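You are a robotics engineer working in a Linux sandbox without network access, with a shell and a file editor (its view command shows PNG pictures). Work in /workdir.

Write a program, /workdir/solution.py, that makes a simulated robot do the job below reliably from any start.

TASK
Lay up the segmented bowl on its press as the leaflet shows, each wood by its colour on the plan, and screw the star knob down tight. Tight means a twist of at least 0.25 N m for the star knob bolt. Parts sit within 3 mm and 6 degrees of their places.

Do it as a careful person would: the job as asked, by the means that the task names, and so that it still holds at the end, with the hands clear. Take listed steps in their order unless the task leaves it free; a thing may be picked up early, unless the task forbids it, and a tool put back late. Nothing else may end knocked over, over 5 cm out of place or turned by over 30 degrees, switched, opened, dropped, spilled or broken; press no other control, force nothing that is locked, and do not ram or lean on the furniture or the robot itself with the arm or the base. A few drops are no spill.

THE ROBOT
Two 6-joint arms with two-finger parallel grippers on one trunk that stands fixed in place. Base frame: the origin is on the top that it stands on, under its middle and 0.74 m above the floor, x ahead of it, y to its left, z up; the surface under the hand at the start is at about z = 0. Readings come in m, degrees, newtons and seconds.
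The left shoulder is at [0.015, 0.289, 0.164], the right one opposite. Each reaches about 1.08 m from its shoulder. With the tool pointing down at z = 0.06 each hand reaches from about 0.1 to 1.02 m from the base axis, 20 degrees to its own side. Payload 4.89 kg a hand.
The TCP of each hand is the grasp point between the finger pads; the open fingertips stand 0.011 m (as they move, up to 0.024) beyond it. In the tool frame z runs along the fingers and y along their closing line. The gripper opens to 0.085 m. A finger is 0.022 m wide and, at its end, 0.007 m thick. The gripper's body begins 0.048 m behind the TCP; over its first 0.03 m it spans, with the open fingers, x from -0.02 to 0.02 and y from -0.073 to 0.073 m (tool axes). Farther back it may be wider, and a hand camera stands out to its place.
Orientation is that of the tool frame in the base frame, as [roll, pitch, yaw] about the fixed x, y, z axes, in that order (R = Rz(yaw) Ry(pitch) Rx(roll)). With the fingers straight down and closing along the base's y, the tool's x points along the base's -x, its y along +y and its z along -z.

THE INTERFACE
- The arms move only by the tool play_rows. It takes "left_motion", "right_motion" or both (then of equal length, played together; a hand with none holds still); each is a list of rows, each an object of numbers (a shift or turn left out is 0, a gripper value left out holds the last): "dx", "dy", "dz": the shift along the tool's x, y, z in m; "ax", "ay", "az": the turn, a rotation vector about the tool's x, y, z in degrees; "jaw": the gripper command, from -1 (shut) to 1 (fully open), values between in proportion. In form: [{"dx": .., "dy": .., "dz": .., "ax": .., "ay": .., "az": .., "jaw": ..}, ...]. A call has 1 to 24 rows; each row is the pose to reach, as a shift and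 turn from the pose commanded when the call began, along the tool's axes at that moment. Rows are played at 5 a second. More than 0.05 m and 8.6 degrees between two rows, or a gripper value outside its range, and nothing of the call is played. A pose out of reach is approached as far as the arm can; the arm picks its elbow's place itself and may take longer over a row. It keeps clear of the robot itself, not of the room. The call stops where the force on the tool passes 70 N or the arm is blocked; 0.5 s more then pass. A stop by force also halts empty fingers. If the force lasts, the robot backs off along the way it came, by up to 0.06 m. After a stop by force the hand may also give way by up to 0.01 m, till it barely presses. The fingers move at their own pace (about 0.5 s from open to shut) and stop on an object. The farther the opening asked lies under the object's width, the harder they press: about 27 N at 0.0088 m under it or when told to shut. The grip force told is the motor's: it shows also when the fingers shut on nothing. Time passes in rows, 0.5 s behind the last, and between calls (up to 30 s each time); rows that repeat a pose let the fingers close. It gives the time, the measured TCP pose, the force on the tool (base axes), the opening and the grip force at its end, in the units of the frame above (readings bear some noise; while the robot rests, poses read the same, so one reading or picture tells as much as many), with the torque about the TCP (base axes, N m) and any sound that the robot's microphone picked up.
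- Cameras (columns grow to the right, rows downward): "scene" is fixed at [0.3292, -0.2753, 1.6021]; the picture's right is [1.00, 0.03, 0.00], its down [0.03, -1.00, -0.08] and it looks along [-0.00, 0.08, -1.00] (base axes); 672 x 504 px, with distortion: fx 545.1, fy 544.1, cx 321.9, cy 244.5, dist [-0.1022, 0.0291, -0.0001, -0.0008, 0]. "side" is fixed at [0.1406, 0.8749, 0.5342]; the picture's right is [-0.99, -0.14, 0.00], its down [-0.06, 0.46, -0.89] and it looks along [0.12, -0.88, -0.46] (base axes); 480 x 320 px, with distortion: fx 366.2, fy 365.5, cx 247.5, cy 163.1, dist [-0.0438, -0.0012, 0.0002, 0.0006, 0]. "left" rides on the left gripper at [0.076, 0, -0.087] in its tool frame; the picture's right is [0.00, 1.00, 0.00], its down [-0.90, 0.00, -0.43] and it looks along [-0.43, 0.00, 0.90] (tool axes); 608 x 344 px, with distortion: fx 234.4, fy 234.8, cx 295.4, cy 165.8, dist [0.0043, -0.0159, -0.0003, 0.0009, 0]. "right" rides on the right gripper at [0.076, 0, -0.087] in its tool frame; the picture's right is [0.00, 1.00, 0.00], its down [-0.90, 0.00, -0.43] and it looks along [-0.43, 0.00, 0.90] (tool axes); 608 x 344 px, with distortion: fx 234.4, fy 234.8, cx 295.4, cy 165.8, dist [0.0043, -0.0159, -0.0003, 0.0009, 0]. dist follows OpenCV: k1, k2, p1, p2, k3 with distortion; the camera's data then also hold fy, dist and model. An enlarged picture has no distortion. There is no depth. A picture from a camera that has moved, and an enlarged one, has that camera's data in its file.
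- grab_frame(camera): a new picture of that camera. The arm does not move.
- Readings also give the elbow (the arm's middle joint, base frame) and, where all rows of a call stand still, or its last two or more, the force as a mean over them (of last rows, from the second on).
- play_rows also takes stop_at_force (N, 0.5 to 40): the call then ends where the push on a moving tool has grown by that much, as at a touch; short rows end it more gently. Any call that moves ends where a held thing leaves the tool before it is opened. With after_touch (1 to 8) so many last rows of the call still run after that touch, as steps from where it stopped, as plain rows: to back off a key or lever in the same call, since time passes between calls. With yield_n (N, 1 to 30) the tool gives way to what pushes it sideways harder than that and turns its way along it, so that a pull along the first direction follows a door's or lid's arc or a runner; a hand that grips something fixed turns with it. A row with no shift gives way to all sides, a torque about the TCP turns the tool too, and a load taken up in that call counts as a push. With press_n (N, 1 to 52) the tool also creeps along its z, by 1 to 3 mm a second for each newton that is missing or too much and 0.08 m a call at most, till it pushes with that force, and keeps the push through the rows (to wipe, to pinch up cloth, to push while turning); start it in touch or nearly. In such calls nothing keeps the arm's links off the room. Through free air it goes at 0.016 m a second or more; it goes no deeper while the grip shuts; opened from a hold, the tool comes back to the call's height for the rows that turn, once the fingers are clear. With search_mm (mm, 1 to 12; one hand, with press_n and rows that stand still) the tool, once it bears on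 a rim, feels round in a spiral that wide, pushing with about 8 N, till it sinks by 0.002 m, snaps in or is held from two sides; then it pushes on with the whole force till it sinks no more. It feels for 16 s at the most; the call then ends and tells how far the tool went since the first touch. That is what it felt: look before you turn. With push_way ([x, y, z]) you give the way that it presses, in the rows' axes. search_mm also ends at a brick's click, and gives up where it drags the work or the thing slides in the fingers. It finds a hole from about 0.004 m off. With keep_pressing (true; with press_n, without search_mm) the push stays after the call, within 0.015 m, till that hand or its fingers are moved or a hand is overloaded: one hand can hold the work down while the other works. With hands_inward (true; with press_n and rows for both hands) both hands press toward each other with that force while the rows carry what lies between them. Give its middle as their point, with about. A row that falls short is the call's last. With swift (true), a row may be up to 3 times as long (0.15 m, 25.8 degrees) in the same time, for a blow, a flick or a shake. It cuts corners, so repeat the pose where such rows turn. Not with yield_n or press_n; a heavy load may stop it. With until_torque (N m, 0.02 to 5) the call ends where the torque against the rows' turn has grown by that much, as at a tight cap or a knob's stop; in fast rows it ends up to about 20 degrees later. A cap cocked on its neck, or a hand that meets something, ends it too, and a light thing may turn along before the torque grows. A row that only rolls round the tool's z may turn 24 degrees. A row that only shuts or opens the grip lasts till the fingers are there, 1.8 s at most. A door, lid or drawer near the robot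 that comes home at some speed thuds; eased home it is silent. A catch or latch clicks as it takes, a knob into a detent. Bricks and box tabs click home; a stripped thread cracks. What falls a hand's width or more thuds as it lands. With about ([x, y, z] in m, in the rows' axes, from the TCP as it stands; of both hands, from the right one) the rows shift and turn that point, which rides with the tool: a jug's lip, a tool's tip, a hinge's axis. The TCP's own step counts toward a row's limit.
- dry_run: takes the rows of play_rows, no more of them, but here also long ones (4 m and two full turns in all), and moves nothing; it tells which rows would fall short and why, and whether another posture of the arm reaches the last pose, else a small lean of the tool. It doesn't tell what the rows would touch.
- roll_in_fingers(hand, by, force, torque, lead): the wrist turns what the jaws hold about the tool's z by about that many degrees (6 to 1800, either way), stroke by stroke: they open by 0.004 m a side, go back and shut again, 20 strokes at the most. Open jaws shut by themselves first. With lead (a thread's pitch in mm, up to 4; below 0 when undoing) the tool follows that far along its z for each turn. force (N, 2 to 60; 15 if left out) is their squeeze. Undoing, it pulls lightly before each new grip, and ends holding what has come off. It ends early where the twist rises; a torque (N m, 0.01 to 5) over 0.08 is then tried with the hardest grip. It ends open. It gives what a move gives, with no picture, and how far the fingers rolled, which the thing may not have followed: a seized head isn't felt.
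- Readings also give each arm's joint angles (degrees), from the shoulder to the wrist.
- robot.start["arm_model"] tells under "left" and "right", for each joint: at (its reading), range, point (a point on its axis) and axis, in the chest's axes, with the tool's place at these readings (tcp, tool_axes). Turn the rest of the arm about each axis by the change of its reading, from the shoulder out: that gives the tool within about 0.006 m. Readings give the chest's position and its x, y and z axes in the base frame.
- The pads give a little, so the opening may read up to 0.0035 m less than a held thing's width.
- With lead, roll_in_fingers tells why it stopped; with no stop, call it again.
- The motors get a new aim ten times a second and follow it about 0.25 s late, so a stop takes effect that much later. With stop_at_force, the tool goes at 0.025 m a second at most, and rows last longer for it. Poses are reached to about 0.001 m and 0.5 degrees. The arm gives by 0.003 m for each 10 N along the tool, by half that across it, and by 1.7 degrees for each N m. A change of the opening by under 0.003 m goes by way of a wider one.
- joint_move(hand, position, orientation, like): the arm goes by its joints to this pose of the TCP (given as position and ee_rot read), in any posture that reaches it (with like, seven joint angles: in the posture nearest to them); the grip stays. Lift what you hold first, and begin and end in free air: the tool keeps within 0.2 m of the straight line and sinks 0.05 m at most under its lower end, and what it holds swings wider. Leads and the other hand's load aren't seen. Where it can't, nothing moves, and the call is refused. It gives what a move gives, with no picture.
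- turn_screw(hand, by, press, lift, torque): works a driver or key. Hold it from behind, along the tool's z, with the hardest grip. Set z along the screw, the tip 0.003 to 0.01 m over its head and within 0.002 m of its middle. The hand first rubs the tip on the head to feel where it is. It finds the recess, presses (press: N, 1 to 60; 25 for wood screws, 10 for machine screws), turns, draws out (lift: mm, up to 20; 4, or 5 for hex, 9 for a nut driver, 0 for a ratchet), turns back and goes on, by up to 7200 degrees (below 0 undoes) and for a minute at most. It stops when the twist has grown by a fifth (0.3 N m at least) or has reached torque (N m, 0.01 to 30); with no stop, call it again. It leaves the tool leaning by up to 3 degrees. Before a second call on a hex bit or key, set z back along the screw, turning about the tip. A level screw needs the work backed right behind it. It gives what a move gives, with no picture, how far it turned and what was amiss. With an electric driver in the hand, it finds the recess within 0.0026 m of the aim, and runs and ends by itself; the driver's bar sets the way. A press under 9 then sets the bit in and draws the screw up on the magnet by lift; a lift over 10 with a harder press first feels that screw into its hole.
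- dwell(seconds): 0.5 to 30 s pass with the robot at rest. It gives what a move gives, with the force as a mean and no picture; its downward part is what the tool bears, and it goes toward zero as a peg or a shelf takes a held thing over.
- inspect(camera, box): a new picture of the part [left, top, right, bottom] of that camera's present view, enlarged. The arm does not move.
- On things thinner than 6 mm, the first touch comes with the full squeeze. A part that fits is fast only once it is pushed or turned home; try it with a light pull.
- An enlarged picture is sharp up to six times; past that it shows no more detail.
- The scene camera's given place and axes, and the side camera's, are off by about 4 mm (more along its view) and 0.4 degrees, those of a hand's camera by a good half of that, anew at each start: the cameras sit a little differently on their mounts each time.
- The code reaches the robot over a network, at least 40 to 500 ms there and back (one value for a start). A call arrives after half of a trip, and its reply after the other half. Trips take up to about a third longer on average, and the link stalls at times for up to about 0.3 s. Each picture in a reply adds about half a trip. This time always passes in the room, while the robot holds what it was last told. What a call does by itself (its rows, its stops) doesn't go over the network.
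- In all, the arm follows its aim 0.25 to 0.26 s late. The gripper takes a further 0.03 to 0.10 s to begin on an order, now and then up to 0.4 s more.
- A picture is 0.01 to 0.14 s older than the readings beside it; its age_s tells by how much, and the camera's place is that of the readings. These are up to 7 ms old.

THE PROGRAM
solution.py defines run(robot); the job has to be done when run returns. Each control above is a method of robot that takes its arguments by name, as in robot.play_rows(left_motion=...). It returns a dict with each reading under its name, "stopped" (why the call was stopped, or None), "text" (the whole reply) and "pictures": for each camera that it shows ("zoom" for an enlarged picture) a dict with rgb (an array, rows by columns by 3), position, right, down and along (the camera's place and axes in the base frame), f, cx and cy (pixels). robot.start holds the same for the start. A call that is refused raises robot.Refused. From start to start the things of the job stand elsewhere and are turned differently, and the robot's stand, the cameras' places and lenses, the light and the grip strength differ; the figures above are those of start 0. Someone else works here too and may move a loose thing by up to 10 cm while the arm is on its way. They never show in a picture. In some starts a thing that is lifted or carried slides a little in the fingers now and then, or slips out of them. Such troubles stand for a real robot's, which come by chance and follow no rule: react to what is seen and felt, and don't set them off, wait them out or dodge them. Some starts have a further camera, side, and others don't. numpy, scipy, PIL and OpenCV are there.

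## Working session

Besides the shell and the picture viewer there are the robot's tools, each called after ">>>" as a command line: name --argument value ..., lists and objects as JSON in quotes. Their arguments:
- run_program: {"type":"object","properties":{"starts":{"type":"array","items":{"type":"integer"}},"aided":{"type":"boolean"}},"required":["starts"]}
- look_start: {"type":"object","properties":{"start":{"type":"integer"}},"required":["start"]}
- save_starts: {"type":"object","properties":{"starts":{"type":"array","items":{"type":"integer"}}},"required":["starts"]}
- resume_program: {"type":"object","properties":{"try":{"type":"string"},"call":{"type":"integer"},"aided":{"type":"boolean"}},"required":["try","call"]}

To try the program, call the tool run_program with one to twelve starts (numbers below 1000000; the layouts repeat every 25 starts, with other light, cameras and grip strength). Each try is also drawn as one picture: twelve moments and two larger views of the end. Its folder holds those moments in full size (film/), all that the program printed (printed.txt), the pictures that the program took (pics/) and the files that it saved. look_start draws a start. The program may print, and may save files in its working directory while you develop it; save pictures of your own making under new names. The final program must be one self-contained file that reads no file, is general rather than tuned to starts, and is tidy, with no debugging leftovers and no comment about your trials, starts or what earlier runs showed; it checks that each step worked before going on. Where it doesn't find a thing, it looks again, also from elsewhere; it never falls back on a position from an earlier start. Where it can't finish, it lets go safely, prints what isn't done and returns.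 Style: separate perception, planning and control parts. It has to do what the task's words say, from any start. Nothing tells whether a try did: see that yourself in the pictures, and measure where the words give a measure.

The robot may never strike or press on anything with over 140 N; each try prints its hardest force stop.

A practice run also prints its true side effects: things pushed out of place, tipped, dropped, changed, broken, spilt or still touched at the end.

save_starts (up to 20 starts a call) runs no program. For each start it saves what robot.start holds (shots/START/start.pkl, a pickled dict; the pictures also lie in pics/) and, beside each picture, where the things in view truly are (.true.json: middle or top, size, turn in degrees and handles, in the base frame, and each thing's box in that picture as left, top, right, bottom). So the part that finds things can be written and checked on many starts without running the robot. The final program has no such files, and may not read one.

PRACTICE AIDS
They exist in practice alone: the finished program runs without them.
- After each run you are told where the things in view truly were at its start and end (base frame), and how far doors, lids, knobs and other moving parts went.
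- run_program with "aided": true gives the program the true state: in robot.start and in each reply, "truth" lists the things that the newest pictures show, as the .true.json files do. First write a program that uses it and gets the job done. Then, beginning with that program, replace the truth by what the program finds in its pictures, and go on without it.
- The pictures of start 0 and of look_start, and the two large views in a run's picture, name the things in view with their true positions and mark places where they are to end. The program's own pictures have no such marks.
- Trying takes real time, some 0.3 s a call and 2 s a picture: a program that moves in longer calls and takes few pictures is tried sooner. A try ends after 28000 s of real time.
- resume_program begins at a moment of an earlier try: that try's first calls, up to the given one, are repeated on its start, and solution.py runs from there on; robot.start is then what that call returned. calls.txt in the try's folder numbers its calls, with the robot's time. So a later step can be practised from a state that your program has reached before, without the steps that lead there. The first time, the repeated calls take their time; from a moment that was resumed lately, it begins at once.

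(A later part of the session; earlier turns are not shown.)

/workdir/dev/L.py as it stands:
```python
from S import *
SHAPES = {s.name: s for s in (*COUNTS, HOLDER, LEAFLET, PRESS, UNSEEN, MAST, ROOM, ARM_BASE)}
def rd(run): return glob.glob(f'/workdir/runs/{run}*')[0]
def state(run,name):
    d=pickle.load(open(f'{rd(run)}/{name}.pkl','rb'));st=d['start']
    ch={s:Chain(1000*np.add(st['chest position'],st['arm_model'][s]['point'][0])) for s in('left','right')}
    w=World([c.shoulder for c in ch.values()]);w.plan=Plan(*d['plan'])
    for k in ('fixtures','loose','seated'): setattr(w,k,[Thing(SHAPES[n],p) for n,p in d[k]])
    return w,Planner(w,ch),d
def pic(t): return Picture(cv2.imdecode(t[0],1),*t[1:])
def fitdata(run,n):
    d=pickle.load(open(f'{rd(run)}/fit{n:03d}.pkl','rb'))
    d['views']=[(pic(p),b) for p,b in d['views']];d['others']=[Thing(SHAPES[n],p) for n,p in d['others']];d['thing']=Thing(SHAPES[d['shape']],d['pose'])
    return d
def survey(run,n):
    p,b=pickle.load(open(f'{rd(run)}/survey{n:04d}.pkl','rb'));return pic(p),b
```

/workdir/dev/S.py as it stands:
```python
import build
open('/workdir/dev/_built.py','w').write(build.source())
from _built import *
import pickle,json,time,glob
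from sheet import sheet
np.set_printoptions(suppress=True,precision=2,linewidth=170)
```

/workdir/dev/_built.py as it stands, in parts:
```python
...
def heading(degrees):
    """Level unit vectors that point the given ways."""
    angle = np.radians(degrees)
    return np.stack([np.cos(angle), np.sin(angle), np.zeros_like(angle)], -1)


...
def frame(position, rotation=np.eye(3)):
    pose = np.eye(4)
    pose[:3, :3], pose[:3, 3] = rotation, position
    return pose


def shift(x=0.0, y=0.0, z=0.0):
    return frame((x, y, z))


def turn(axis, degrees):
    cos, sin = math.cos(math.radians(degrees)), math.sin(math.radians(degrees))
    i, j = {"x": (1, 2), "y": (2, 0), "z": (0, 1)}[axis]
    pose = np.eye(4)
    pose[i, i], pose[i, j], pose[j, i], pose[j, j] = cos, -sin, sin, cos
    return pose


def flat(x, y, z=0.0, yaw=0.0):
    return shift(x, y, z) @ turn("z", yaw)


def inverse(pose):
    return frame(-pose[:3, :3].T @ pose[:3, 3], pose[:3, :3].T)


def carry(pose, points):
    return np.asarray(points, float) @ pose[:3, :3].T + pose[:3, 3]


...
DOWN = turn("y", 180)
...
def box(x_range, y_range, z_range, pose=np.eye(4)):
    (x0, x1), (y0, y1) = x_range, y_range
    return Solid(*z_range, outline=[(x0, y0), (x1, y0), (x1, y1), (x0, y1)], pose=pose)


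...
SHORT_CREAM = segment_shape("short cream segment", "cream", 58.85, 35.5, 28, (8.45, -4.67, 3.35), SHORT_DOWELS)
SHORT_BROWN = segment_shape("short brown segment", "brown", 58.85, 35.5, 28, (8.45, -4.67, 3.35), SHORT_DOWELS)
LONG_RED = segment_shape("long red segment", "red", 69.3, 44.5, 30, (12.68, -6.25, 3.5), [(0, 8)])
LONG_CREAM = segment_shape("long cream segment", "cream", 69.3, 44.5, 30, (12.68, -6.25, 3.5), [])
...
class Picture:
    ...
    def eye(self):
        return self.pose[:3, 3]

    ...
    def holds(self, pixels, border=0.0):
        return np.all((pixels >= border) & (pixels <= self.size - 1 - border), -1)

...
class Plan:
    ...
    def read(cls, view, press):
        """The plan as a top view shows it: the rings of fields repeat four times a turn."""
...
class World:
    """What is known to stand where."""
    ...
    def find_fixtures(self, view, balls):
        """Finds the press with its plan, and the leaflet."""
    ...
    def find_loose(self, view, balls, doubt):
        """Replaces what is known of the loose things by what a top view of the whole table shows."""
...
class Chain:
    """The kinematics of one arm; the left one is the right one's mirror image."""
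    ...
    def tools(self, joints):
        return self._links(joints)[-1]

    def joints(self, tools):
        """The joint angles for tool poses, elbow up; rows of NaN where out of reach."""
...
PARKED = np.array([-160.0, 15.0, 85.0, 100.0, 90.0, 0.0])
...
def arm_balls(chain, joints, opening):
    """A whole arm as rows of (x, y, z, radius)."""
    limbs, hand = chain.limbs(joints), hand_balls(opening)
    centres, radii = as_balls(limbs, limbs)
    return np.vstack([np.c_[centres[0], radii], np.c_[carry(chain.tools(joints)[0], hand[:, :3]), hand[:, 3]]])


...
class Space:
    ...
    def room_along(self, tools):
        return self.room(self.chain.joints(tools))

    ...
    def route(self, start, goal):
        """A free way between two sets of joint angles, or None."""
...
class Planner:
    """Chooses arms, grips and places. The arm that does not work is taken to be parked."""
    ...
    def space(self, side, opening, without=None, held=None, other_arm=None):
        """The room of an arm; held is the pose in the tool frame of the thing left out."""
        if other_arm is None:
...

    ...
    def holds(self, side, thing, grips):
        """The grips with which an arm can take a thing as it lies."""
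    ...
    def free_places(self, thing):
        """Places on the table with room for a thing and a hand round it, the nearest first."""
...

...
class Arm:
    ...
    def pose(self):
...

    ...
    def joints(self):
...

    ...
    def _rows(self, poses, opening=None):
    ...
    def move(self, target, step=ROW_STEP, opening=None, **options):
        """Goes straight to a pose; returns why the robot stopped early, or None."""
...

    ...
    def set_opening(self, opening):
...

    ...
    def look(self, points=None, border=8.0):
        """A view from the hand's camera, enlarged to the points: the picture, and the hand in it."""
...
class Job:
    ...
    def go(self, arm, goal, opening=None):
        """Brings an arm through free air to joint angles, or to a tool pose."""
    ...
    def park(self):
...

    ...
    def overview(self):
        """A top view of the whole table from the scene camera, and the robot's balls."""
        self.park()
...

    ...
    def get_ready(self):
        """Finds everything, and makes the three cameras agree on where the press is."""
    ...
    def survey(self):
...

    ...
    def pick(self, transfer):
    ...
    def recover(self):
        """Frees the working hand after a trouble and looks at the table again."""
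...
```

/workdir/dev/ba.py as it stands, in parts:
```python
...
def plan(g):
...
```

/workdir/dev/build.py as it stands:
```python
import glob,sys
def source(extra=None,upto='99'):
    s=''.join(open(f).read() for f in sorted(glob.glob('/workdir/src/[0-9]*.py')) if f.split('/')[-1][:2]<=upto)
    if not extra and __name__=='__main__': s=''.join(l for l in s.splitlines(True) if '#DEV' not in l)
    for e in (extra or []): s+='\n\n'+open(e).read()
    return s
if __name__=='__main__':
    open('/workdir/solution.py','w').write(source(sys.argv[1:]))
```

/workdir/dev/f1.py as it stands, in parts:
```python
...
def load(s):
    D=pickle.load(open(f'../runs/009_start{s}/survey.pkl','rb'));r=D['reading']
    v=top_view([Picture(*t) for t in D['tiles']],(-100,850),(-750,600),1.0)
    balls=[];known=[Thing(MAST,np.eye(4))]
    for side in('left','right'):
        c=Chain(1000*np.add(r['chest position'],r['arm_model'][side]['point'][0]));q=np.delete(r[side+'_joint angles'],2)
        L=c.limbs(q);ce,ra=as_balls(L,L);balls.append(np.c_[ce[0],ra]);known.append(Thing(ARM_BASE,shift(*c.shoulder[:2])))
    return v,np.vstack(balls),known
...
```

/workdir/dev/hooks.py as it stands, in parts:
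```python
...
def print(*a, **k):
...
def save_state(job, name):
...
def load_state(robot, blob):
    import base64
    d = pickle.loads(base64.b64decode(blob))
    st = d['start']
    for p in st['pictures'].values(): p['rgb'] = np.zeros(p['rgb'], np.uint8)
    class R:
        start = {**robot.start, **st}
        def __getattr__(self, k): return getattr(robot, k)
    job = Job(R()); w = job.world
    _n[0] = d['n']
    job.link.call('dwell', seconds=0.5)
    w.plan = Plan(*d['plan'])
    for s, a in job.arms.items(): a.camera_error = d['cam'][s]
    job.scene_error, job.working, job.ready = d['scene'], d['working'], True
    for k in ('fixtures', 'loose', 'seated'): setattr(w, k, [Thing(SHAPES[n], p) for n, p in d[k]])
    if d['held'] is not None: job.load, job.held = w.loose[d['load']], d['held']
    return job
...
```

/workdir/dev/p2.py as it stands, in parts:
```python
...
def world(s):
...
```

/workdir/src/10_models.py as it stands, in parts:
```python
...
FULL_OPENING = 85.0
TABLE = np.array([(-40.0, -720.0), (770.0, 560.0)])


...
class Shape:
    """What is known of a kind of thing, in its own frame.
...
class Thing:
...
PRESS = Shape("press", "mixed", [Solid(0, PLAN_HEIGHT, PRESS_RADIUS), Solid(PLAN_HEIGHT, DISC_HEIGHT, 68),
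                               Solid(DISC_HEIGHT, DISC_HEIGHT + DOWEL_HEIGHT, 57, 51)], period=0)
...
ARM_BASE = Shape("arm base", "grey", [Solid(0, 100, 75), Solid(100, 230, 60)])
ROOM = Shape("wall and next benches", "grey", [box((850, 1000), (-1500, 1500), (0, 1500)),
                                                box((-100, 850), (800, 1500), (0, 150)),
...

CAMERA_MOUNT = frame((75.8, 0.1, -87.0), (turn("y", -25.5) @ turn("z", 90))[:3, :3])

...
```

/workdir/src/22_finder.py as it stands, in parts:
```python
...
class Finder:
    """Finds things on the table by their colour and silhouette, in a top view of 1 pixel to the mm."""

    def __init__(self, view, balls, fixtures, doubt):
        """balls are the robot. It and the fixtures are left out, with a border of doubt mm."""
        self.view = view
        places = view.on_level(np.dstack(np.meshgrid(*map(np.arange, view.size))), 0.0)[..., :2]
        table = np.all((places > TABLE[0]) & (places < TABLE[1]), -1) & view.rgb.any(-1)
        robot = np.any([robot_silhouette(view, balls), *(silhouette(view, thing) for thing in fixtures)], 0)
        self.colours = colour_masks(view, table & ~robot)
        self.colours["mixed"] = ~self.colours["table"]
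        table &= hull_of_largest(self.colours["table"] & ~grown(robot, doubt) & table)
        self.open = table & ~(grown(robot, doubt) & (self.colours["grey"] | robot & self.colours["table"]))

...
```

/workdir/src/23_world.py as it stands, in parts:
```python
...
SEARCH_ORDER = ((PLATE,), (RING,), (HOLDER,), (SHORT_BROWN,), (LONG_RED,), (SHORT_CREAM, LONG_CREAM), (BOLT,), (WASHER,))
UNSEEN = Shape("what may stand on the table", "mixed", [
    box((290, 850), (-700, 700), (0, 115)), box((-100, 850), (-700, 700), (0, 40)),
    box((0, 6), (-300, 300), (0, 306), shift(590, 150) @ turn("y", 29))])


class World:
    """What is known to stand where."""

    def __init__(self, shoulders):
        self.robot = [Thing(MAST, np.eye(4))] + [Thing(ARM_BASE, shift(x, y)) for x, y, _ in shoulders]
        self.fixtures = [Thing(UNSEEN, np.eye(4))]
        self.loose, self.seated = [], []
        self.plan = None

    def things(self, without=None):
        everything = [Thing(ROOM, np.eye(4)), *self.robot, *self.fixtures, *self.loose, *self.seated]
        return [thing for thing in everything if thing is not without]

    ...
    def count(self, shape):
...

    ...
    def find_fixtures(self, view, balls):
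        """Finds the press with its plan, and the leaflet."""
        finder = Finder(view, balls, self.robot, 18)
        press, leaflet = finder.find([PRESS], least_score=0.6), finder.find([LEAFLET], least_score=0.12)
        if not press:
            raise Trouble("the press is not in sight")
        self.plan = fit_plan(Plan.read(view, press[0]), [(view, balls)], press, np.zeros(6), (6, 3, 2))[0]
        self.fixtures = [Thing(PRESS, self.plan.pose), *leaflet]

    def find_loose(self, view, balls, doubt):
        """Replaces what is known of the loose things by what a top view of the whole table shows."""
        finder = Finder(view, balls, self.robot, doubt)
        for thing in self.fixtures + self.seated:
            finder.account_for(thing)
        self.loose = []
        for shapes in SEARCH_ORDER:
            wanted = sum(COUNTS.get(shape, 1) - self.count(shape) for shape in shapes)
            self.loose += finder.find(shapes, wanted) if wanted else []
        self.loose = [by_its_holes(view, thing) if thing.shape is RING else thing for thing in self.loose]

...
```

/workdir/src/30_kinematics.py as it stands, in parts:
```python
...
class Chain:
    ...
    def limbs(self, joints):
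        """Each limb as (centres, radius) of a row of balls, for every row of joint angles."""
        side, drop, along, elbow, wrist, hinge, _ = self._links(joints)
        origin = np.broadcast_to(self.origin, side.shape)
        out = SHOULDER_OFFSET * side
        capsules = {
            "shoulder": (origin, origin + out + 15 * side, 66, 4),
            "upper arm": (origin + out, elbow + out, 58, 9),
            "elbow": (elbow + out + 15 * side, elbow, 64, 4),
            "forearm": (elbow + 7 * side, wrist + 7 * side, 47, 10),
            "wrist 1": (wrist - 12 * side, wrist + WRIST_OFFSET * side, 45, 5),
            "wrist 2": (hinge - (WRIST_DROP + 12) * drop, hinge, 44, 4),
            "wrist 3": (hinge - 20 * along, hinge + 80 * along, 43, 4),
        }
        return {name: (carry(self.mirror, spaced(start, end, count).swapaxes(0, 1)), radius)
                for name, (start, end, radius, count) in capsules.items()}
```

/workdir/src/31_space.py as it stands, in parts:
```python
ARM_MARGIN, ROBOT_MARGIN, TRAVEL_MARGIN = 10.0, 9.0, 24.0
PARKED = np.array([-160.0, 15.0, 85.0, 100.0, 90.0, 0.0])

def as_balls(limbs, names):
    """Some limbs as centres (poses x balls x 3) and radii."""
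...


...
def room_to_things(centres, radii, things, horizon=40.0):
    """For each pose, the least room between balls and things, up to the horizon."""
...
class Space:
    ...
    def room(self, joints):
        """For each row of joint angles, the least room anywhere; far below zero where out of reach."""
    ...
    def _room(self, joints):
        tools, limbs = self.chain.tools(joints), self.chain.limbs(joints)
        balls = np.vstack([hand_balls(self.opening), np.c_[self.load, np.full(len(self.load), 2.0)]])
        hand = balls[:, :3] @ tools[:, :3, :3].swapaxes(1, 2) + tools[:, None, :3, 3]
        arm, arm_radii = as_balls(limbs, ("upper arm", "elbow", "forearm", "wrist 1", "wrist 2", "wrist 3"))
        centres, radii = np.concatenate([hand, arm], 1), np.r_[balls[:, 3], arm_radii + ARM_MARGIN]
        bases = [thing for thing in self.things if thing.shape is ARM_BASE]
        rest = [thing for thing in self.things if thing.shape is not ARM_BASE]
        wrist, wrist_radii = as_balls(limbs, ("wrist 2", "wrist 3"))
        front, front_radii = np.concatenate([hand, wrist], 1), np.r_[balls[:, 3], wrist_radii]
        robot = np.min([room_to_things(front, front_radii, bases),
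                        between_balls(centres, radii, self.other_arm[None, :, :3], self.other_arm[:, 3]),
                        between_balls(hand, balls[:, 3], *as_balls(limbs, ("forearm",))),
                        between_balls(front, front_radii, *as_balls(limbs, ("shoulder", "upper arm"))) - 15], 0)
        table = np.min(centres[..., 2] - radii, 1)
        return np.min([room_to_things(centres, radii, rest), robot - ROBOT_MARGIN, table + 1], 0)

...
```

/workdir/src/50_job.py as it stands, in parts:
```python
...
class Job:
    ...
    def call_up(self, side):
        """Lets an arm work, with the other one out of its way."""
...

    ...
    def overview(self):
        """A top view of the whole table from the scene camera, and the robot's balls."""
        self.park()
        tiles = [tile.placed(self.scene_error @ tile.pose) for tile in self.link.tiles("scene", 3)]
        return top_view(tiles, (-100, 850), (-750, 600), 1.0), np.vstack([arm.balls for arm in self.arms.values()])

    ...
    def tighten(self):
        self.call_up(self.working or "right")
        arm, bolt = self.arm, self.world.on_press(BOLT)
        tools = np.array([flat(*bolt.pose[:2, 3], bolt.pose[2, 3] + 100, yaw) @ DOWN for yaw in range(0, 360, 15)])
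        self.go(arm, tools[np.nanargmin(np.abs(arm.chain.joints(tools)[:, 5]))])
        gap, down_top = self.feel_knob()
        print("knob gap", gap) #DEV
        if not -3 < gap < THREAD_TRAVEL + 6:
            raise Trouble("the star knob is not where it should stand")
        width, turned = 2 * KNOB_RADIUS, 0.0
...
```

```bash
cd /workdir/src; cat > ../dev/ed.py <<'E'
def sub(f,a,b):
    f='/workdir/src/'+f
    s=open(f).read(); assert s.count(a)==1,(f,a,s.count(a)); open(f,'w').write(s.replace(a,b))
def between(f,a,b,new):
    f='/workdir/src/'+f
    s=open(f).read(); assert s.count(a)==1,(f,a,s.count(a)); i=s.index(a); j=len(s) if b is None else s.index(b,i)
    open(f,'w').write(s[:i]+new+s[j:])
E
cd ../dev; python - <<'E'
from ed import *
sub('10_models.py','TABLE = np.array([(-40.0, -720.0), (770.0, 560.0)])\n','')
between('10_models.py','ROOM = Shape(','CAMERA_MOUNT','''# The press stands in the middle of the bench, and the room is given in a level frame at the press.
BENCH = np.array([(-430.0, -645.0), (450.0, 645.0)])
ROOM = Shape("wall and next benches", "grey", [
    box((455, 600), (-1600, 1600), (0, 1500)),
    *(box(x_range, y_range, (0, height)) for y_range in ((700, 1600), (-1600, -700))
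      for x_range, height in (((-450, 460), 130), ((150, 460), 310)))])

''')
sub('31_space.py','PARKED = np.array([-160.0, 15.0, 85.0, 100.0, 90.0, 0.0])','PARKED = np.array([-160.0, 15.0, 65.0, 80.0, 90.0, 0.0])')
sub('31_space.py','''        arm, arm_radii = as_balls(limbs, ("upper arm", "elbow",''','''        shoulder, shoulder_radii = as_balls(limbs, ("shoulder",))
        arm, arm_radii = as_balls(limbs, ("upper arm", "elbow",''')
sub('31_space.py','''        return np.min([room_to_things(centres, radii, rest), robot - ROBOT_MARGIN, table + 1], 0)''',
'''        # The shoulder only turns on the spot, so any room at all is enough for it.
        turning = 8 * room_to_things(shoulder, shoulder_radii - 8, rest)
        return np.min([room_to_things(centres, radii, rest), turning, robot - ROBOT_MARGIN, table + 1], 0)''')
sub('30_kinematics.py','"upper arm": (origin + out, elbow + out, 58, 9),','"upper arm": (origin + out + (elbow - origin) / 8, elbow + out, 58, 8),')
sub('22_finder.py','''    def __init__(self, view, balls, fixtures, doubt):
        """balls are the robot. It and the fixtures are left out, with a border of doubt mm."""''','''    def __init__(self, view, balls, fixtures, doubt, bounds):
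        """Searches within bounds. The robot's balls and the fixtures are left out, with a border of doubt mm."""''')
sub('22_finder.py','(places > TABLE[0]) & (places < TABLE[1])','(places > bounds[0]) & (places < bounds[1])')
between('23_world.py','UNSEEN = Shape(','class World','''UNSEEN = Shape("what may stand on the table", "mixed", [
    box((290, 850), (-700, 700), (0, 115)), box((-100, 850), (-700, 700), (0, 40)),
    box((0, 6), (-300, 300), (0, 306), shift(590, 150) @ turn("y", 29))])
WITHIN_REACH = np.array([(-40.0, -720.0), (770.0, 560.0)])


''')
sub('23_world.py','''        self.plan = None

''','''        self.room = Thing(ROOM, shift(350))
        self.plan = None

    @property
    def bench(self):
        """The two far corners of the table's top."""
        return BENCH + self.room.pose[:2, 3]

''')
sub('23_world.py','[Thing(ROOM, np.eye(4)), *self.robot','[self.room, *self.robot')
sub('23_world.py','Finder(view, balls, self.robot, 18)','Finder(view, balls, self.robot, 18, WITHIN_REACH)')
sub('23_world.py','Finder(view, balls, self.robot, doubt)','Finder(view, balls, self.robot, doubt, self.bench)')
sub('23_world.py','''        self.fixtures = [Thing(PRESS, self.plan.pose), *leaflet]
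''','''        self.fixtures = [Thing(PRESS, self.plan.pose), *leaflet]
        self.room = Thing(ROOM, shift(*self.plan.pose[:2, 3]))
''')
sub('50_job.py','(-100, 850), (-750, 600), 1.0)','(-110, 860), (-810, 710), 1.0)')
sub('50_job.py','self.call_up(self.working or "right")','self.call_up("right")')
E
sed -i 's/(-100,850),(-750,600)/(-110,860),(-810,710)/' f1.py
sed -i "s/    w.plan = Plan(\*d\['plan'\])/    w.plan = Plan(*d['plan']); w.room = Thing(ROOM, shift(*w.plan.pose[:2, 3]))/" hooks.py
sed -i "s/w.plan=Plan(\*d\['plan'\])/w.plan=Plan(*d['plan']);w.room=Thing(ROOM,shift(*w.plan.pose[:2,3]))/" L.py
python - <<'E'
import pickle,glob,numpy as np
for s in range(20):
    try: r=pickle.load(open(f'../shots/{s}/start.pkl','rb'))
    except Exception as e: continue
    print(s,r['left_position'],r['right_position'],r['left_joint angles'],r['right_joint angles'], list(r['pictures']))
E
python q3.py | tail -18 | head -8
```

```text
0 [0.55, 0.1105, 0.2965] [0.4865, -0.2797, 0.35] [18.9, 10.1, 0.0, 86.4, 96.4, 90.0, 18.9] [0.8, -8.6, 0.0, 97.5, 88.9, 90.0, 0.8] ['scene', 'right', 'left', 'side']
1 [0.4945, 0.3366, 0.351] [0.5846, -0.1801, 0.2815] [-6.8, -9.5, 0.0, 98.1, 88.6, 90.0, -6.8] [11.1, 10.0, 0.0, 88.7, 98.7, 90.0, 11.1] ['scene', 'right', 'left', 'side']
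2 [0.6775, 0.3328, 0.2723] [0.5362, -0.165, 0.3054] [-4.4, 16.6, 0.0, 81.8, 98.3, 90.0, -4.4] [13.8, 4.5, 0.0, 91.5, 96.0, 89.9, 13.8] ['scene', 'right', 'left', 'side']
3 [0.5283, 0.1889, 0.3321] [0.5273, -0.1909, 0.3153] [11.4, 1.7, 0.0, 90.4, 92.1, 90.0, 11.4] [11.2, 1.6, 0.0, 93.0, 94.7, 89.9, 11.2] ['scene', 'right', 'left', 'side']
4 [0.5237, 0.2011, 0.2623] [0.6233, -0.2259, 0.3265] [10.1, 1.6, 0.0, 100.8, 102.4, 90.0, 10.1] [6.0, 12.1, 0.0, 79.6, 91.6, 90.0, 6.0] ['scene', 'right', 'left', 'side']
5 [0.5251, 0.1981, 0.3432] [0.5415, -0.1467, 0.2708] [10.4, 0.7, 0.0, 89.8, 90.5, 90.0, 10.4] [15.6, 7.0, 0.0, 93.7, 100.8, 90.0, 15.6] ['scene', 'right', 'left', 'side']
6 [0.6202, 0.1398, 0.2825] [0.5558, -0.3024, 0.2612] [14.2, 16.8, 0.0, 80.0, 96.8, 90.0, 14.2] [-1.9, 1.2, 0.0, 101.4, 102.7, 90.0, -1.9] ['scene', 'right', 'left', 'side']
7 [0.6394, 0.3872, 0.3349] [0.6738, -0.2929, 0.2797] [-10.1, 9.8, 0.0, 81.0, 90.8, 90.0, -10.2] [-0.6, 16.9, 0.0, 80.3, 97.2, 90.0, -0.6] ['scene', 'right', 'left', 'side']
8 [0.5359, 0.1662, 0.2565] [0.5447, -0.32, 0.3195] [13.6, 5.4, 0.0, 97.6, 103.1, 90.0, 13.7] [-4.0, -1.9, 0.0, 96.0, 94.0, 90.0, -4.0] ['scene', 'right', 'left', 'side']
9 [0.6515, 0.3495, 0.2751] [0.5447, -0.1335, 0.2636] [-6.2, 12.7, 0.0, 86.4, 99.0, 90.0, -6.2] [16.8, 8.5, 0.0, 93.1, 101.6, 90.0, 16.8] ['scene', 'right', 'left', 'side']
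10 [0.5279, 0.1901, 0.3187] [0.5791, -0.2851, 0.2676] [11.3, 1.7, 0.0, 92.4, 94.1, 90.0, 11.2] [0.1, 4.7, 0.0, 96.7, 101.5, 90.0, 0.1] ['scene', 'right', 'left', 'side']
11 [0.456, 0.3269, 0.3444] [0.5547, -0.0842, 0.3338] [-6.0, -14.7, 0.0, 103.0, 88.3, 90.0, -6.0] [21.2, 12.3, 0.0, 78.2, 90.5, 90.0, 21.2] ['scene', 'right', 'left', 'side']
12 [0.5185, 0.3246, 0.263] [0.5375, -0.1608, 0.3432] [-4.9, -4.7, 0.0, 106.8, 102.2, 90.0, -4.9] [14.2, 4.7, 0.0, 85.6, 90.3, 90.0, 14.2] ['scene', 'right', 'left', 'side']
13 [0.5713, 0.2577, 0.2699] [0.5405, -0.15, 0.2971] [3.1, 4.7, 0.0, 96.4, 101.1, 90.0, 3.1] [15.3, 6.1, 0.0, 90.8, 97.0, 90.0, 15.3] ['scene', 'right', 'left', 'side']
14 [0.6023, 0.3112, 0.347] [0.5337, -0.1728, 0.289] [-2.7, 6.0, 0.0, 83.6, 89.7, 90.0, -2.7] [13.0, 4.0, 0.0, 94.4, 98.3, 90.0, 13.0] ['scene', 'right', 'left', 'side']
15 [0.6208, 0.1343, 0.2639] [0.5027, -0.3855, 0.3191] [14.7, 17.5, 0.0, 81.8, 99.3, 90.0, 14.7] [-13.0, -9.2, 0.0, 102.5, 93.3, 90.1, -13.0] ['scene', 'right', 'left', 'side']
16 [0.4875, 0.2776, 0.3239] [0.64, -0.1646, 0.2769] [1.1, -8.3, 0.0, 101.0, 92.7, 90.0, 1.1] [11.5, 17.9, 0.0, 79.3, 97.2, 90.0, 11.5] ['scene', 'right', 'left', 'side']
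17 [0.5347, 0.1701, 0.3229] [0.5417, -0.3039, 0.2853] [13.3, 3.8, 0.0, 89.6, 93.4, 90.0, 13.3] [-2.1, -1.4, 0.0, 100.4, 99.1, 90.0, -2.1] ['scene', 'right', 'left', 'side']
18 [0.6053, 0.2622, 0.2685] [0.5264, -0.194, 0.3196] [2.5, 9.0, 0.0, 91.8, 100.8, 90.0, 2.5] [10.8, 1.2, 0.0, 92.8, 94.1, 89.9, 10.9] ['scene', 'right', 'left', 'side']
19 [0.5401, 0.3672, 0.3474] [0.5328, -0.1755, 0.3457] [-9.8, -3.8, 0.0, 93.6, 89.8, 90.0, -9.8] [12.8, 3.1, 0.0, 87.0, 90.1, 90.0, 12.8] ['scene', 'right', 'left', 'side']
4 0.10091757774353027
2 0.018859148025512695
2 0.023923873901367188
2 0.017780065536499023
2 0.01786017417907715
2 0.02902388572692871
[31.   31.   31.   31.   31.   31.   31.   31.   31.   31.   31.   31.   31.   31.   31.   31.   31.   31.   31.   31.   31.   31.   31.   31.   31.   31.   31.   31.
 31.   31.   23.01 31.   31.   31.   31.   31.   31.   31.   31.   31.   31.   31.   31.   31.   31.   31.   31.   31.   31.   31.   31.   31.   31.  ]
```

```bash
cd /workdir/dev; cat > q4.py <<'E'
from L import *
for s in range(20):
    r=pickle.load(open(f'../shots/{s}/start.pkl','rb'))
    ch={k:Chain(1000*np.add(r['chest position'],r['arm_model'][k]['point'][0])) for k in('left','right')}
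    w=World([c.shoulder for c in ch.values()]);P=Planner(w,ch);q={k:np.delete(r[k+'_joint angles'],2) for k in ch};out=[]
    for a,b in(('left','right'),('right','left')):
        sp=P.space(a,85,other_arm=arm_balls(ch[b],q[b],85));t0=time.time();way=sp.route(q[a],PARKED)
        out.append((a,sp.room(q[a]).round(),None if way is None else ch[a].tools(way)[:,2,3].round(),round(time.time()-t0,1)));q[a]=PARKED
    print(s,out)
E
python q4.py; cat > t4.py <<'E'
def run(robot):
    job = Job(robot); job.park()
    view, balls = job.overview(); job.world.find_fixtures(view, balls); job.world.find_loose(view, balls, 18)
    rng = np.random.default_rng(1); out = []
    empty = Planner(World([a.chain.shoulder for a in job.arms.values()]), job.planner.chains); empty.world.fixtures = []
    for side, centre, radii, ways, via in (('right', (60, 420), (105, 210), (-110, 30), (230, 250)), ('right', (0, 0), (80, 200), (-90, 90), (230, 0)),
                                           ('right', (60, -420), (150, 330), (-45, 100), (330, -230)), ('left', (0, 0), (80, 200), (-90, 90), (230, 0)), ('left', (60, -420), (105, 230), (-10, 110), (230, -230))):
        job.call_up(side); arm = job.arm
        job.go(arm, flat(*via, 200, 0) @ DOWN, 40)
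        n = 0; t0 = _time.time()
        while n < 110 and _time.time() - t0 < 200:
            p = np.r_[centre, rng.choice([22, 22, 60])] + rng.uniform(*radii) * heading(rng.uniform(*ways))
            tool = frame(p) @ turn('z', rng.uniform(0, 360)) @ turn('y', rng.choice([0, 0, 15, -15, 30, -30])) @ DOWN
            sp = empty.space(side, 40); room = sp.room_along(np.array([tool, tool @ shift(z=-35), tool @ shift(z=-70)]))
            if not -12 < room.min() < 30 or (room.min() > 13 and sp.room_along(shift(z=25) @ tool)[0] > 30 and rng.random() < 0.7): continue
            q = arm.chain.joints(tool @ shift(z=-70))[0]
            mid = arm.chain.tools(np.r_[arm.joints[:5], (arm.joints[5] + q[5]) / 2])[0]; mid2 = arm.chain.tools(np.r_[arm.joints[:5], q[5]])[0]
            try: r = robot.dry_run(**arm._rows([mid, mid2, tool @ shift(z=-70), tool]))
            except robot.Refused as e: r = dict(text='REFUSED ' + str(e))
            out.append((side, centre, tool, room.min(), r['text'])); n += 1
            if n < 4: print(side, room, r['text'])
        print(side, centre, n, _time.time() - t0)
        pickle.dump(out, open('dry.pkl', 'wb'))
    job.park()
E
python build.py hooks.py t4.py
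```

```text
0 [('left', array([31.]), array([296., 320., 401., 401.]), 0.2), ('right', array([31.]), array([350., 401.]), 0.1)]
1 [('left', array([31.]), array([351., 400.]), 0.1), ('right', array([31.]), array([281., 400., 400., 400.]), 0.1)]
2 [('left', array([31.]), array([272., 400., 400., 400.]), 0.1), ('right', array([31.]), array([305., 320., 400., 400.]), 0.1)]
3 [('left', array([31.]), array([332., 401.]), 0.0), ('right', array([31.]), array([316., 320., 401., 401.]), 0.3)]
4 [('left', array([31.]), array([263., 320., 401., 401.]), 0.1), ('right', array([31.]), array([326., 401.]), 0.1)]
5 [('left', array([31.]), array([343., 400.]), 0.1), ('right', array([31.]), array([271., 320., 400., 400.]), 0.2)]
6 [('left', array([31.]), array([283., 400., 401., 401.]), 0.2), ('right', array([31.]), array([262., 400., 401., 401.]), 0.1)]
7 [('left', array([31.]), array([335., 400.]), 0.0), ('right', array([31.]), array([279., 400., 400., 400.]), 0.1)]
8 [('left', array([31.]), array([257., 320., 401., 401.]), 0.1), ('right', array([31.]), array([319., 400., 401., 401.]), 0.1)]
9 [('left', array([31.]), array([275., 400., 401., 401.]), 0.1), ('right', array([31.]), array([264., 320., 401., 401.]), 0.1)]
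10 [('left', array([31.]), array([319., 401.]), 0.1), ('right', array([31.]), array([268., 400., 401., 401.]), 0.1)]
11 [('left', array([31.]), array([345., 401.]), 0.1), ('right', array([31.]), array([334., 401.]), 0.1)]
12 [('left', array([31.]), array([264., 320., 401., 401.]), 0.1), ('right', array([31.]), array([344., 401.]), 0.1)]
13 [('left', array([31.]), array([270., 400., 400., 400.]), 0.1), ('right', array([31.]), array([297., 320., 400., 400.]), 0.1)]
14 [('left', array([31.]), array([347., 400.]), 0.1), ('right', array([31.]), array([288., 320., 400., 400.]), 0.1)]
15 [('left', array([31.]), array([264., 400., 401., 401.]), 0.1), ('right', array([31.]), array([319., 401.]), 0.0)]
16 [('left', array([31.]), array([324., 401.]), 0.1), ('right', array([31.]), array([277., 400., 401., 401.]), 0.1)]
17 [('left', array([31.]), array([323., 400.]), 0.1), ('right', array([31.]), array([286., 400., 400., 400.]), 0.1)]
18 [('left', array([31.]), array([268., 400., 400., 400.]), 0.1), ('right', array([31.]), array([320., 400.]), 0.1)]
19 [('left', array([31.]), array([348., 401.]), 0.1), ('right', array([31.]), array([346., 401.]), 0.1)]
```

```bash
cd /workdir/dev; sed -i 's/^def run(robot):/def dry(robot):/' t4.py; cat >> t4.py <<'E'

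def drops(robot):
    job = Job(robot); job.get_ready(); w = job.world; P = job.planner
    px, py = w.plan.pose[:2, 3]
    todo = [(SHORT_CREAM, 'x', 65, None), (SHORT_BROWN, 'x', -65, None), (LONG_RED, 'y', 60, None), (SHORT_BROWN, 'y', 140, None), (LONG_RED, 'y', 140, None),
            (LONG_CREAM, 'x', 65, None), (SHORT_CREAM, 'x', 0, (px - 95, py + 10, 70)), (LONG_RED, 'x', 0, (px + 10, py + 50, 80)), (SHORT_BROWN, 'x', 0, (px + 30, py - 125, 70)), (LONG_CREAM, 'x', 0, (px + 85, py - 20, 90))]
    done = []
    for shape, axis, angle, place in todo:
        try:
            best = None
            for thing in [t for t in w.loose if t.shape is shape and t not in done]:
                for side in ('left', 'right'):
                    for h in P.holds(side, thing, shape.grips):
                        if h.grip.width > 40: continue
                        at = P.free_places(thing)[6] + (0, 0, 75) if place is None else np.array(place, float)
                        T = np.array([frame(at) @ turn('z', yaw) @ turn(axis, angle) for yaw in range(0, 360, 30)])
                        tools = T @ h.grip.tool
                        if tools[0, 2, 2] > -0.2: continue
                        room = P.space(side, 45, thing, inverse(h.grip.tool)).room_along(tools)
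                        k = np.argmax(room); cost = h.cost + 3 * (side != job.working)
                        if room[k] > 15 and (best is None or cost < best[0]): best = cost, h, tools[k]
                if best: break
            if not best: print('skip', shape.name, axis, angle); continue
            _, h, tool = best
            job.call_up(h.side); job.pick(h); job.go(job.arm, tool)
            if place is None: job.arm.move(shift(z=-25) @ tool, stop_at_force=3)
            job.arm.set_opening(60); job.load = job.held = None
            h.thing.pose = flat(*(tool @ inverse(h.grip.tool))[:2, 3], 10); done.append(h.thing)
            job.arm.move(shift(z=40) @ job.arm.pose)
            print('dropped', shape.name, axis, angle, h.thing.pose[:2, 3])
        except Trouble as e:
            print('trouble', e); job.recover()
    job.call_up('right'); views = []
    for t in done:
        for yaw in (0, 120, -120):
            try:
                job.go(job.arm, flat(*t.pose[:2, 3], 110, yaw) @ DOWN, 60)
                p, b = job.arm.look(carry(t.pose, t.shape.corners), 45)
                views.append((t.shape.name, t.pose, (cv2.imencode('.png', p.rgb)[1], p.pose, p.focal, p.centre), b))
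            except Trouble as e: print(e)
    pickle.dump(views, open('views.pkl', 'wb'))
    job.survey(); save_state(job, 'stateend')

def run(robot):
    try: (drops if abs(robot.start['left_position'][0] - 0.4945) < 0.002 else dry)(robot)
    except Exception: print(traceback.format_exc())
E
python build.py hooks.py t4.py
```

```text
(no output)
```

>>> run_program --starts '[1,3]'

```text
start 1: the program ran to its end; ended at 549 s after 234 calls; force stops 0; side effects: none; picture: runs/017_start1/film.png
truly, at the start (base frame, m): short cream segment middle [0.151, 0.143, 0.016], turned 15.0 degrees; short brown segment middle [0.298, 0.236, 0.016], turned -114.0 degrees; short cream segment middle [0.204, 0.392, 0.016], turned 110.0 degrees; short brown segment middle [0.366, 0.254, 0.016], turned -77.0 degrees; short cream segment middle [0.217, 0.217, 0.016], turned -117.0 degrees; short brown segment middle [0.367, 0.145, 0.016], turned -89.0 degrees; short cream segment middle [0.311, 0.141, 0.016], turned 64.0 degrees; short brown segment middle [0.277, 0.355, 0.016], turned 147.0 degrees; long red segment middle [0.426, 0.151, 0.016], turned -116.0 degrees; long cream segment middle [0.531, 0.257, 0.011], turned -92.0 degrees; long red segment middle [0.384, 0.343, 0.016], turned -115.0 degrees; long cream segment middle [0.373, 0.442, 0.011], turned 6.0 degrees; long red segment middle [0.559, 0.077, 0.016], turned -77.0 degrees; long cream segment middle [0.444, 0.245, 0.011], turned -88.0 degrees; long red segment middle [0.495, 0.149, 0.016], turned -92.0 degrees; long cream segment middle [0.488, 0.428, 0.011], turned -24.0 degrees
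truly, at the end (base frame, m): short cream segment middle [0.531, 0.371, 0.016], turned -161.0 degrees; short brown segment middle [0.379, -0.215, 0.022], turned 36.0 degrees; short cream segment middle [0.204, 0.392, 0.016], turned 110.0 degrees; short brown segment middle [0.366, 0.254, 0.016], turned -77.0 degrees; short cream segment middle [0.281, -0.033, 0.034], turned 27.0 degrees; short brown segment middle [0.367, 0.145, 0.016], turned -89.0 degrees; short cream segment middle [0.311, 0.141, 0.016], turned 64.0 degrees; short brown segment middle [0.295, 0.39, 0.016], turned -159.0 degrees; long red segment middle [0.426, 0.151, 0.016], turned -116.0 degrees; long cream segment middle [0.424, -0.036, 0.049], turned 32.0 degrees; long red segment middle [0.392, 0.042, 0.034], turned -21.0 degrees; long cream segment middle [0.373, 0.442, 0.011], turned 6.0 degrees; long red segment middle [0.207, 0.061, 0.016], turned 52.0 degrees; long cream segment middle [0.444, 0.245, 0.011], turned -88.0 degrees; long red segment middle [0.495, 0.149, 0.016], turned -92.0 degrees; long cream segment middle [0.488, 0.428, 0.011], turned -24.0 degrees

start 3: the program ran to its end; ended at 184 s after 582 calls; force stops 0; side effects: none; picture: runs/017_start3/film.png
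truly, at the start (base frame, m): short cream segment middle [0.188, 0.077, 0.016], turned 67.0 degrees; short brown segment middle [0.22, 0.175, 0.016], turned -32.0 degrees; short cream segment middle [0.007, 0.262, 0.016], turned -4.0 degrees; short brown segment middle [0.266, 0.08, 0.016], turned -75.0 degrees; short cream segment middle [0.111, 0.162, 0.016], turned 97.0 degrees; short brown segment middle [0.329, 0.144, 0.016], turned -100.0 degrees; short cream segment middle [0.14, -0.077, 0.016], turned 96.0 degrees; short brown segment middle [0.216, 0.255, 0.016], turned 179.0 degrees; long red segment middle [0.384, 0.097, 0.016], turned -81.0 degrees; long cream segment middle [0.48, 0.193, 0.011], turned 40.0 degrees; long red segment middle [0.382, 0.298, 0.016], turned -88.0 degrees; long cream segment middle [0.311, 0.328, 0.011], turned 112.0 degrees; long red segment middle [0.507, 0.06, 0.016], turned -135.0 degrees; long cream segment middle [0.397, 0.188, 0.011], turned -98.0 degrees; long red segment middle [0.434, 0.08, 0.016], turned -89.0 degrees; long cream segment middle [0.461, 0.313, 0.011], turned 35.0 degrees
truly, at the end (base frame, m): short cream segment middle [0.188, 0.077, 0.016], turned 67.0 degrees; short brown segment middle [0.22, 0.175, 0.016], turned -32.0 degrees; short cream segment middle [0.007, 0.262, 0.016], turned -4.0 degrees; short brown segment middle [0.266, 0.08, 0.016], turned -75.0 degrees; short cream segment middle [0.111, 0.162, 0.016], turned 97.0 degrees; short brown segment middle [0.329, 0.144, 0.016], turned -100.0 degrees; short cream segment middle [0.14, -0.077, 0.016], turned 96.0 degrees; short brown segment middle [0.216, 0.255, 0.016], turned 179.0 degrees; long red segment middle [0.384,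 0.097, 0.016], turned -81.0 degrees; long cream segment middle [0.48, 0.193, 0.011], turned 40.0 degrees; long red segment middle [0.382, 0.298, 0.016], turned -88.0 degrees; long cream segment middle [0.311, 0.328, 0.011], turned 112.0 degrees; long red segment middle [0.507, 0.06, 0.016], turned -135.0 degrees; long cream segment middle [0.397, 0.188, 0.011], turned -98.0 degrees; long red segment middle [0.434, 0.08, 0.016], turned -89.0 degrees; long cream segment middle [0.461, 0.313, 0.011], turned 35.0 degrees
```

```bash
cd /workdir/dev; grep -v "^   " ../runs/017_start1/log.txt | cut -c1-150; grep -v "^   " ../runs/017_start3/log.txt | cut -c1-500 | head -12; python - <<'E'
from L import *
import re,collections
D=pickle.load(open(rd('017_start3')+'/dry.pkl','rb'))
C=collections.Counter(re.sub(r'-?[\d.]+','#',d[4])[:330] for d in D)
for k,v in C.most_common(12): print(v,k)
E
```

```text
dropped short cream segment x 65 [540. 360.]
dropped short brown segment x -65 [270. 390.]
dropped long red segment y 60 [240.  60.]
skip short brown segment y 140
skip long red segment y 140
trouble the left arm finds no free way
-- recover after call 102 t=248.3 real=229 cpu=48
dropped short cream segment x 0 [284.91 -39.87]
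dropped long red segment x 0 [389.91   0.13]
dropped short brown segment x 0 [ 409.91 -174.87]
dropped long cream segment x 0 [464.91 -69.87]
a pose is out of the right arm's reach
a pose is out of the right arm's reach
a pose is out of the right arm's reach
a pose is out of the right arm's reach
a pose is out of the right arm's reach
right [-0.73 31.   31.  ] every row is in reach
right [0.52 0.38 3.36] every row is in reach
right [-0.73  5.53 15.71] right hand would fall short: row 2, 3, 4 (row 2: joint 6 at its end (1 is at the shoulder); short by 0.001 m and 58.0 degrees; no clear posture reaches the last pose from here)
right (60, 420) 110 25.052062034606934
right [-10.     6.83   8.78] every row is in reach
right [ 0.57 31.   31.  ] every row is in reach
right [-0.73 31.   31.  ] every row is in reach
right (0, 0) 110 21.751760244369507
right [-0.73 26.56 31.  ] every row is in reach
right [ 1.76 31.   31.  ] right hand would fall short: row 4 (row 4: the arm would meet the robot's body; short by 0.004 m and 0.0 degrees; no clear posture reaches the last pose from here; it does with the tool turned by [9.0, -11.0, 4.0] degrees about the base axes)
right [ 0.57 27.59 31.  ] right hand would fall short: row 4 (row 4: the arm would meet the robot's body; short by 0.003 m and 0.0 degrees; no clear posture reaches the last pose from here; it does with the tool turned by [15.0, 0.0, 0.0] degrees about the base axes)
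right (60, -420) 110 21.136438846588135
383 every row is in reach
25 left hand would fall short: row #, #, # (row #: joint # at its end (# is at the shoulder); short by # m and # degrees; another posture of the arm reaches the last pose)
22 right hand would fall short: row #, #, # (row #: joint # at its end (# is at the shoulder); short by # m and # degrees; another posture of the arm reaches the last pose)
17 right hand would fall short: row #, # (row #: joint # at its end (# is at the shoulder); short by # m and # degrees; another posture of the arm reaches the last pose)
17 right hand would fall short: row # (row #: the arm would meet the robot's body; short by # m and # degrees; no clear posture reaches the last pose from here; it does with the tool turned by [#, #, #] degrees about the base axes)
10 right hand would fall short: row # (row #: the arm would meet the robot's body; short by # m and # degrees; no clear posture reaches the last pose from here)
9 right hand would fall short: row #, #, # (row #: joint # at its end (# is at the shoulder); short by # m and # degrees; no clear posture reaches the last pose from here; it does with the tool turned by [#, #, #] degrees about the base axes)
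9 left hand would fall short: row # (row #: the arm would meet the robot's body; short by # m and # degrees; no clear posture reaches the last pose from here; it does with the tool turned by [#, #, #] degrees about the base axes)
8 left hand would fall short: row #, # (row #: joint # at its end (# is at the shoulder); short by # m and # degrees; another posture of the arm reaches the last pose)
6 left hand would fall short: row #, # (row #: the arm would meet the robot's body; short by # m and # degrees; another posture of the arm reaches the last pose)
6 left hand would fall short: row #, # (row #: the arm would meet the other arm; short by # m and # degrees; no clear posture reaches the last pose from here; it does with the tool turned by [#, #, #] degrees about the base axes)
5 left hand would fall short: row # (row #: the arm would meet the robot's body; short by # m and # degrees; no clear posture reaches the last pose from here)
```

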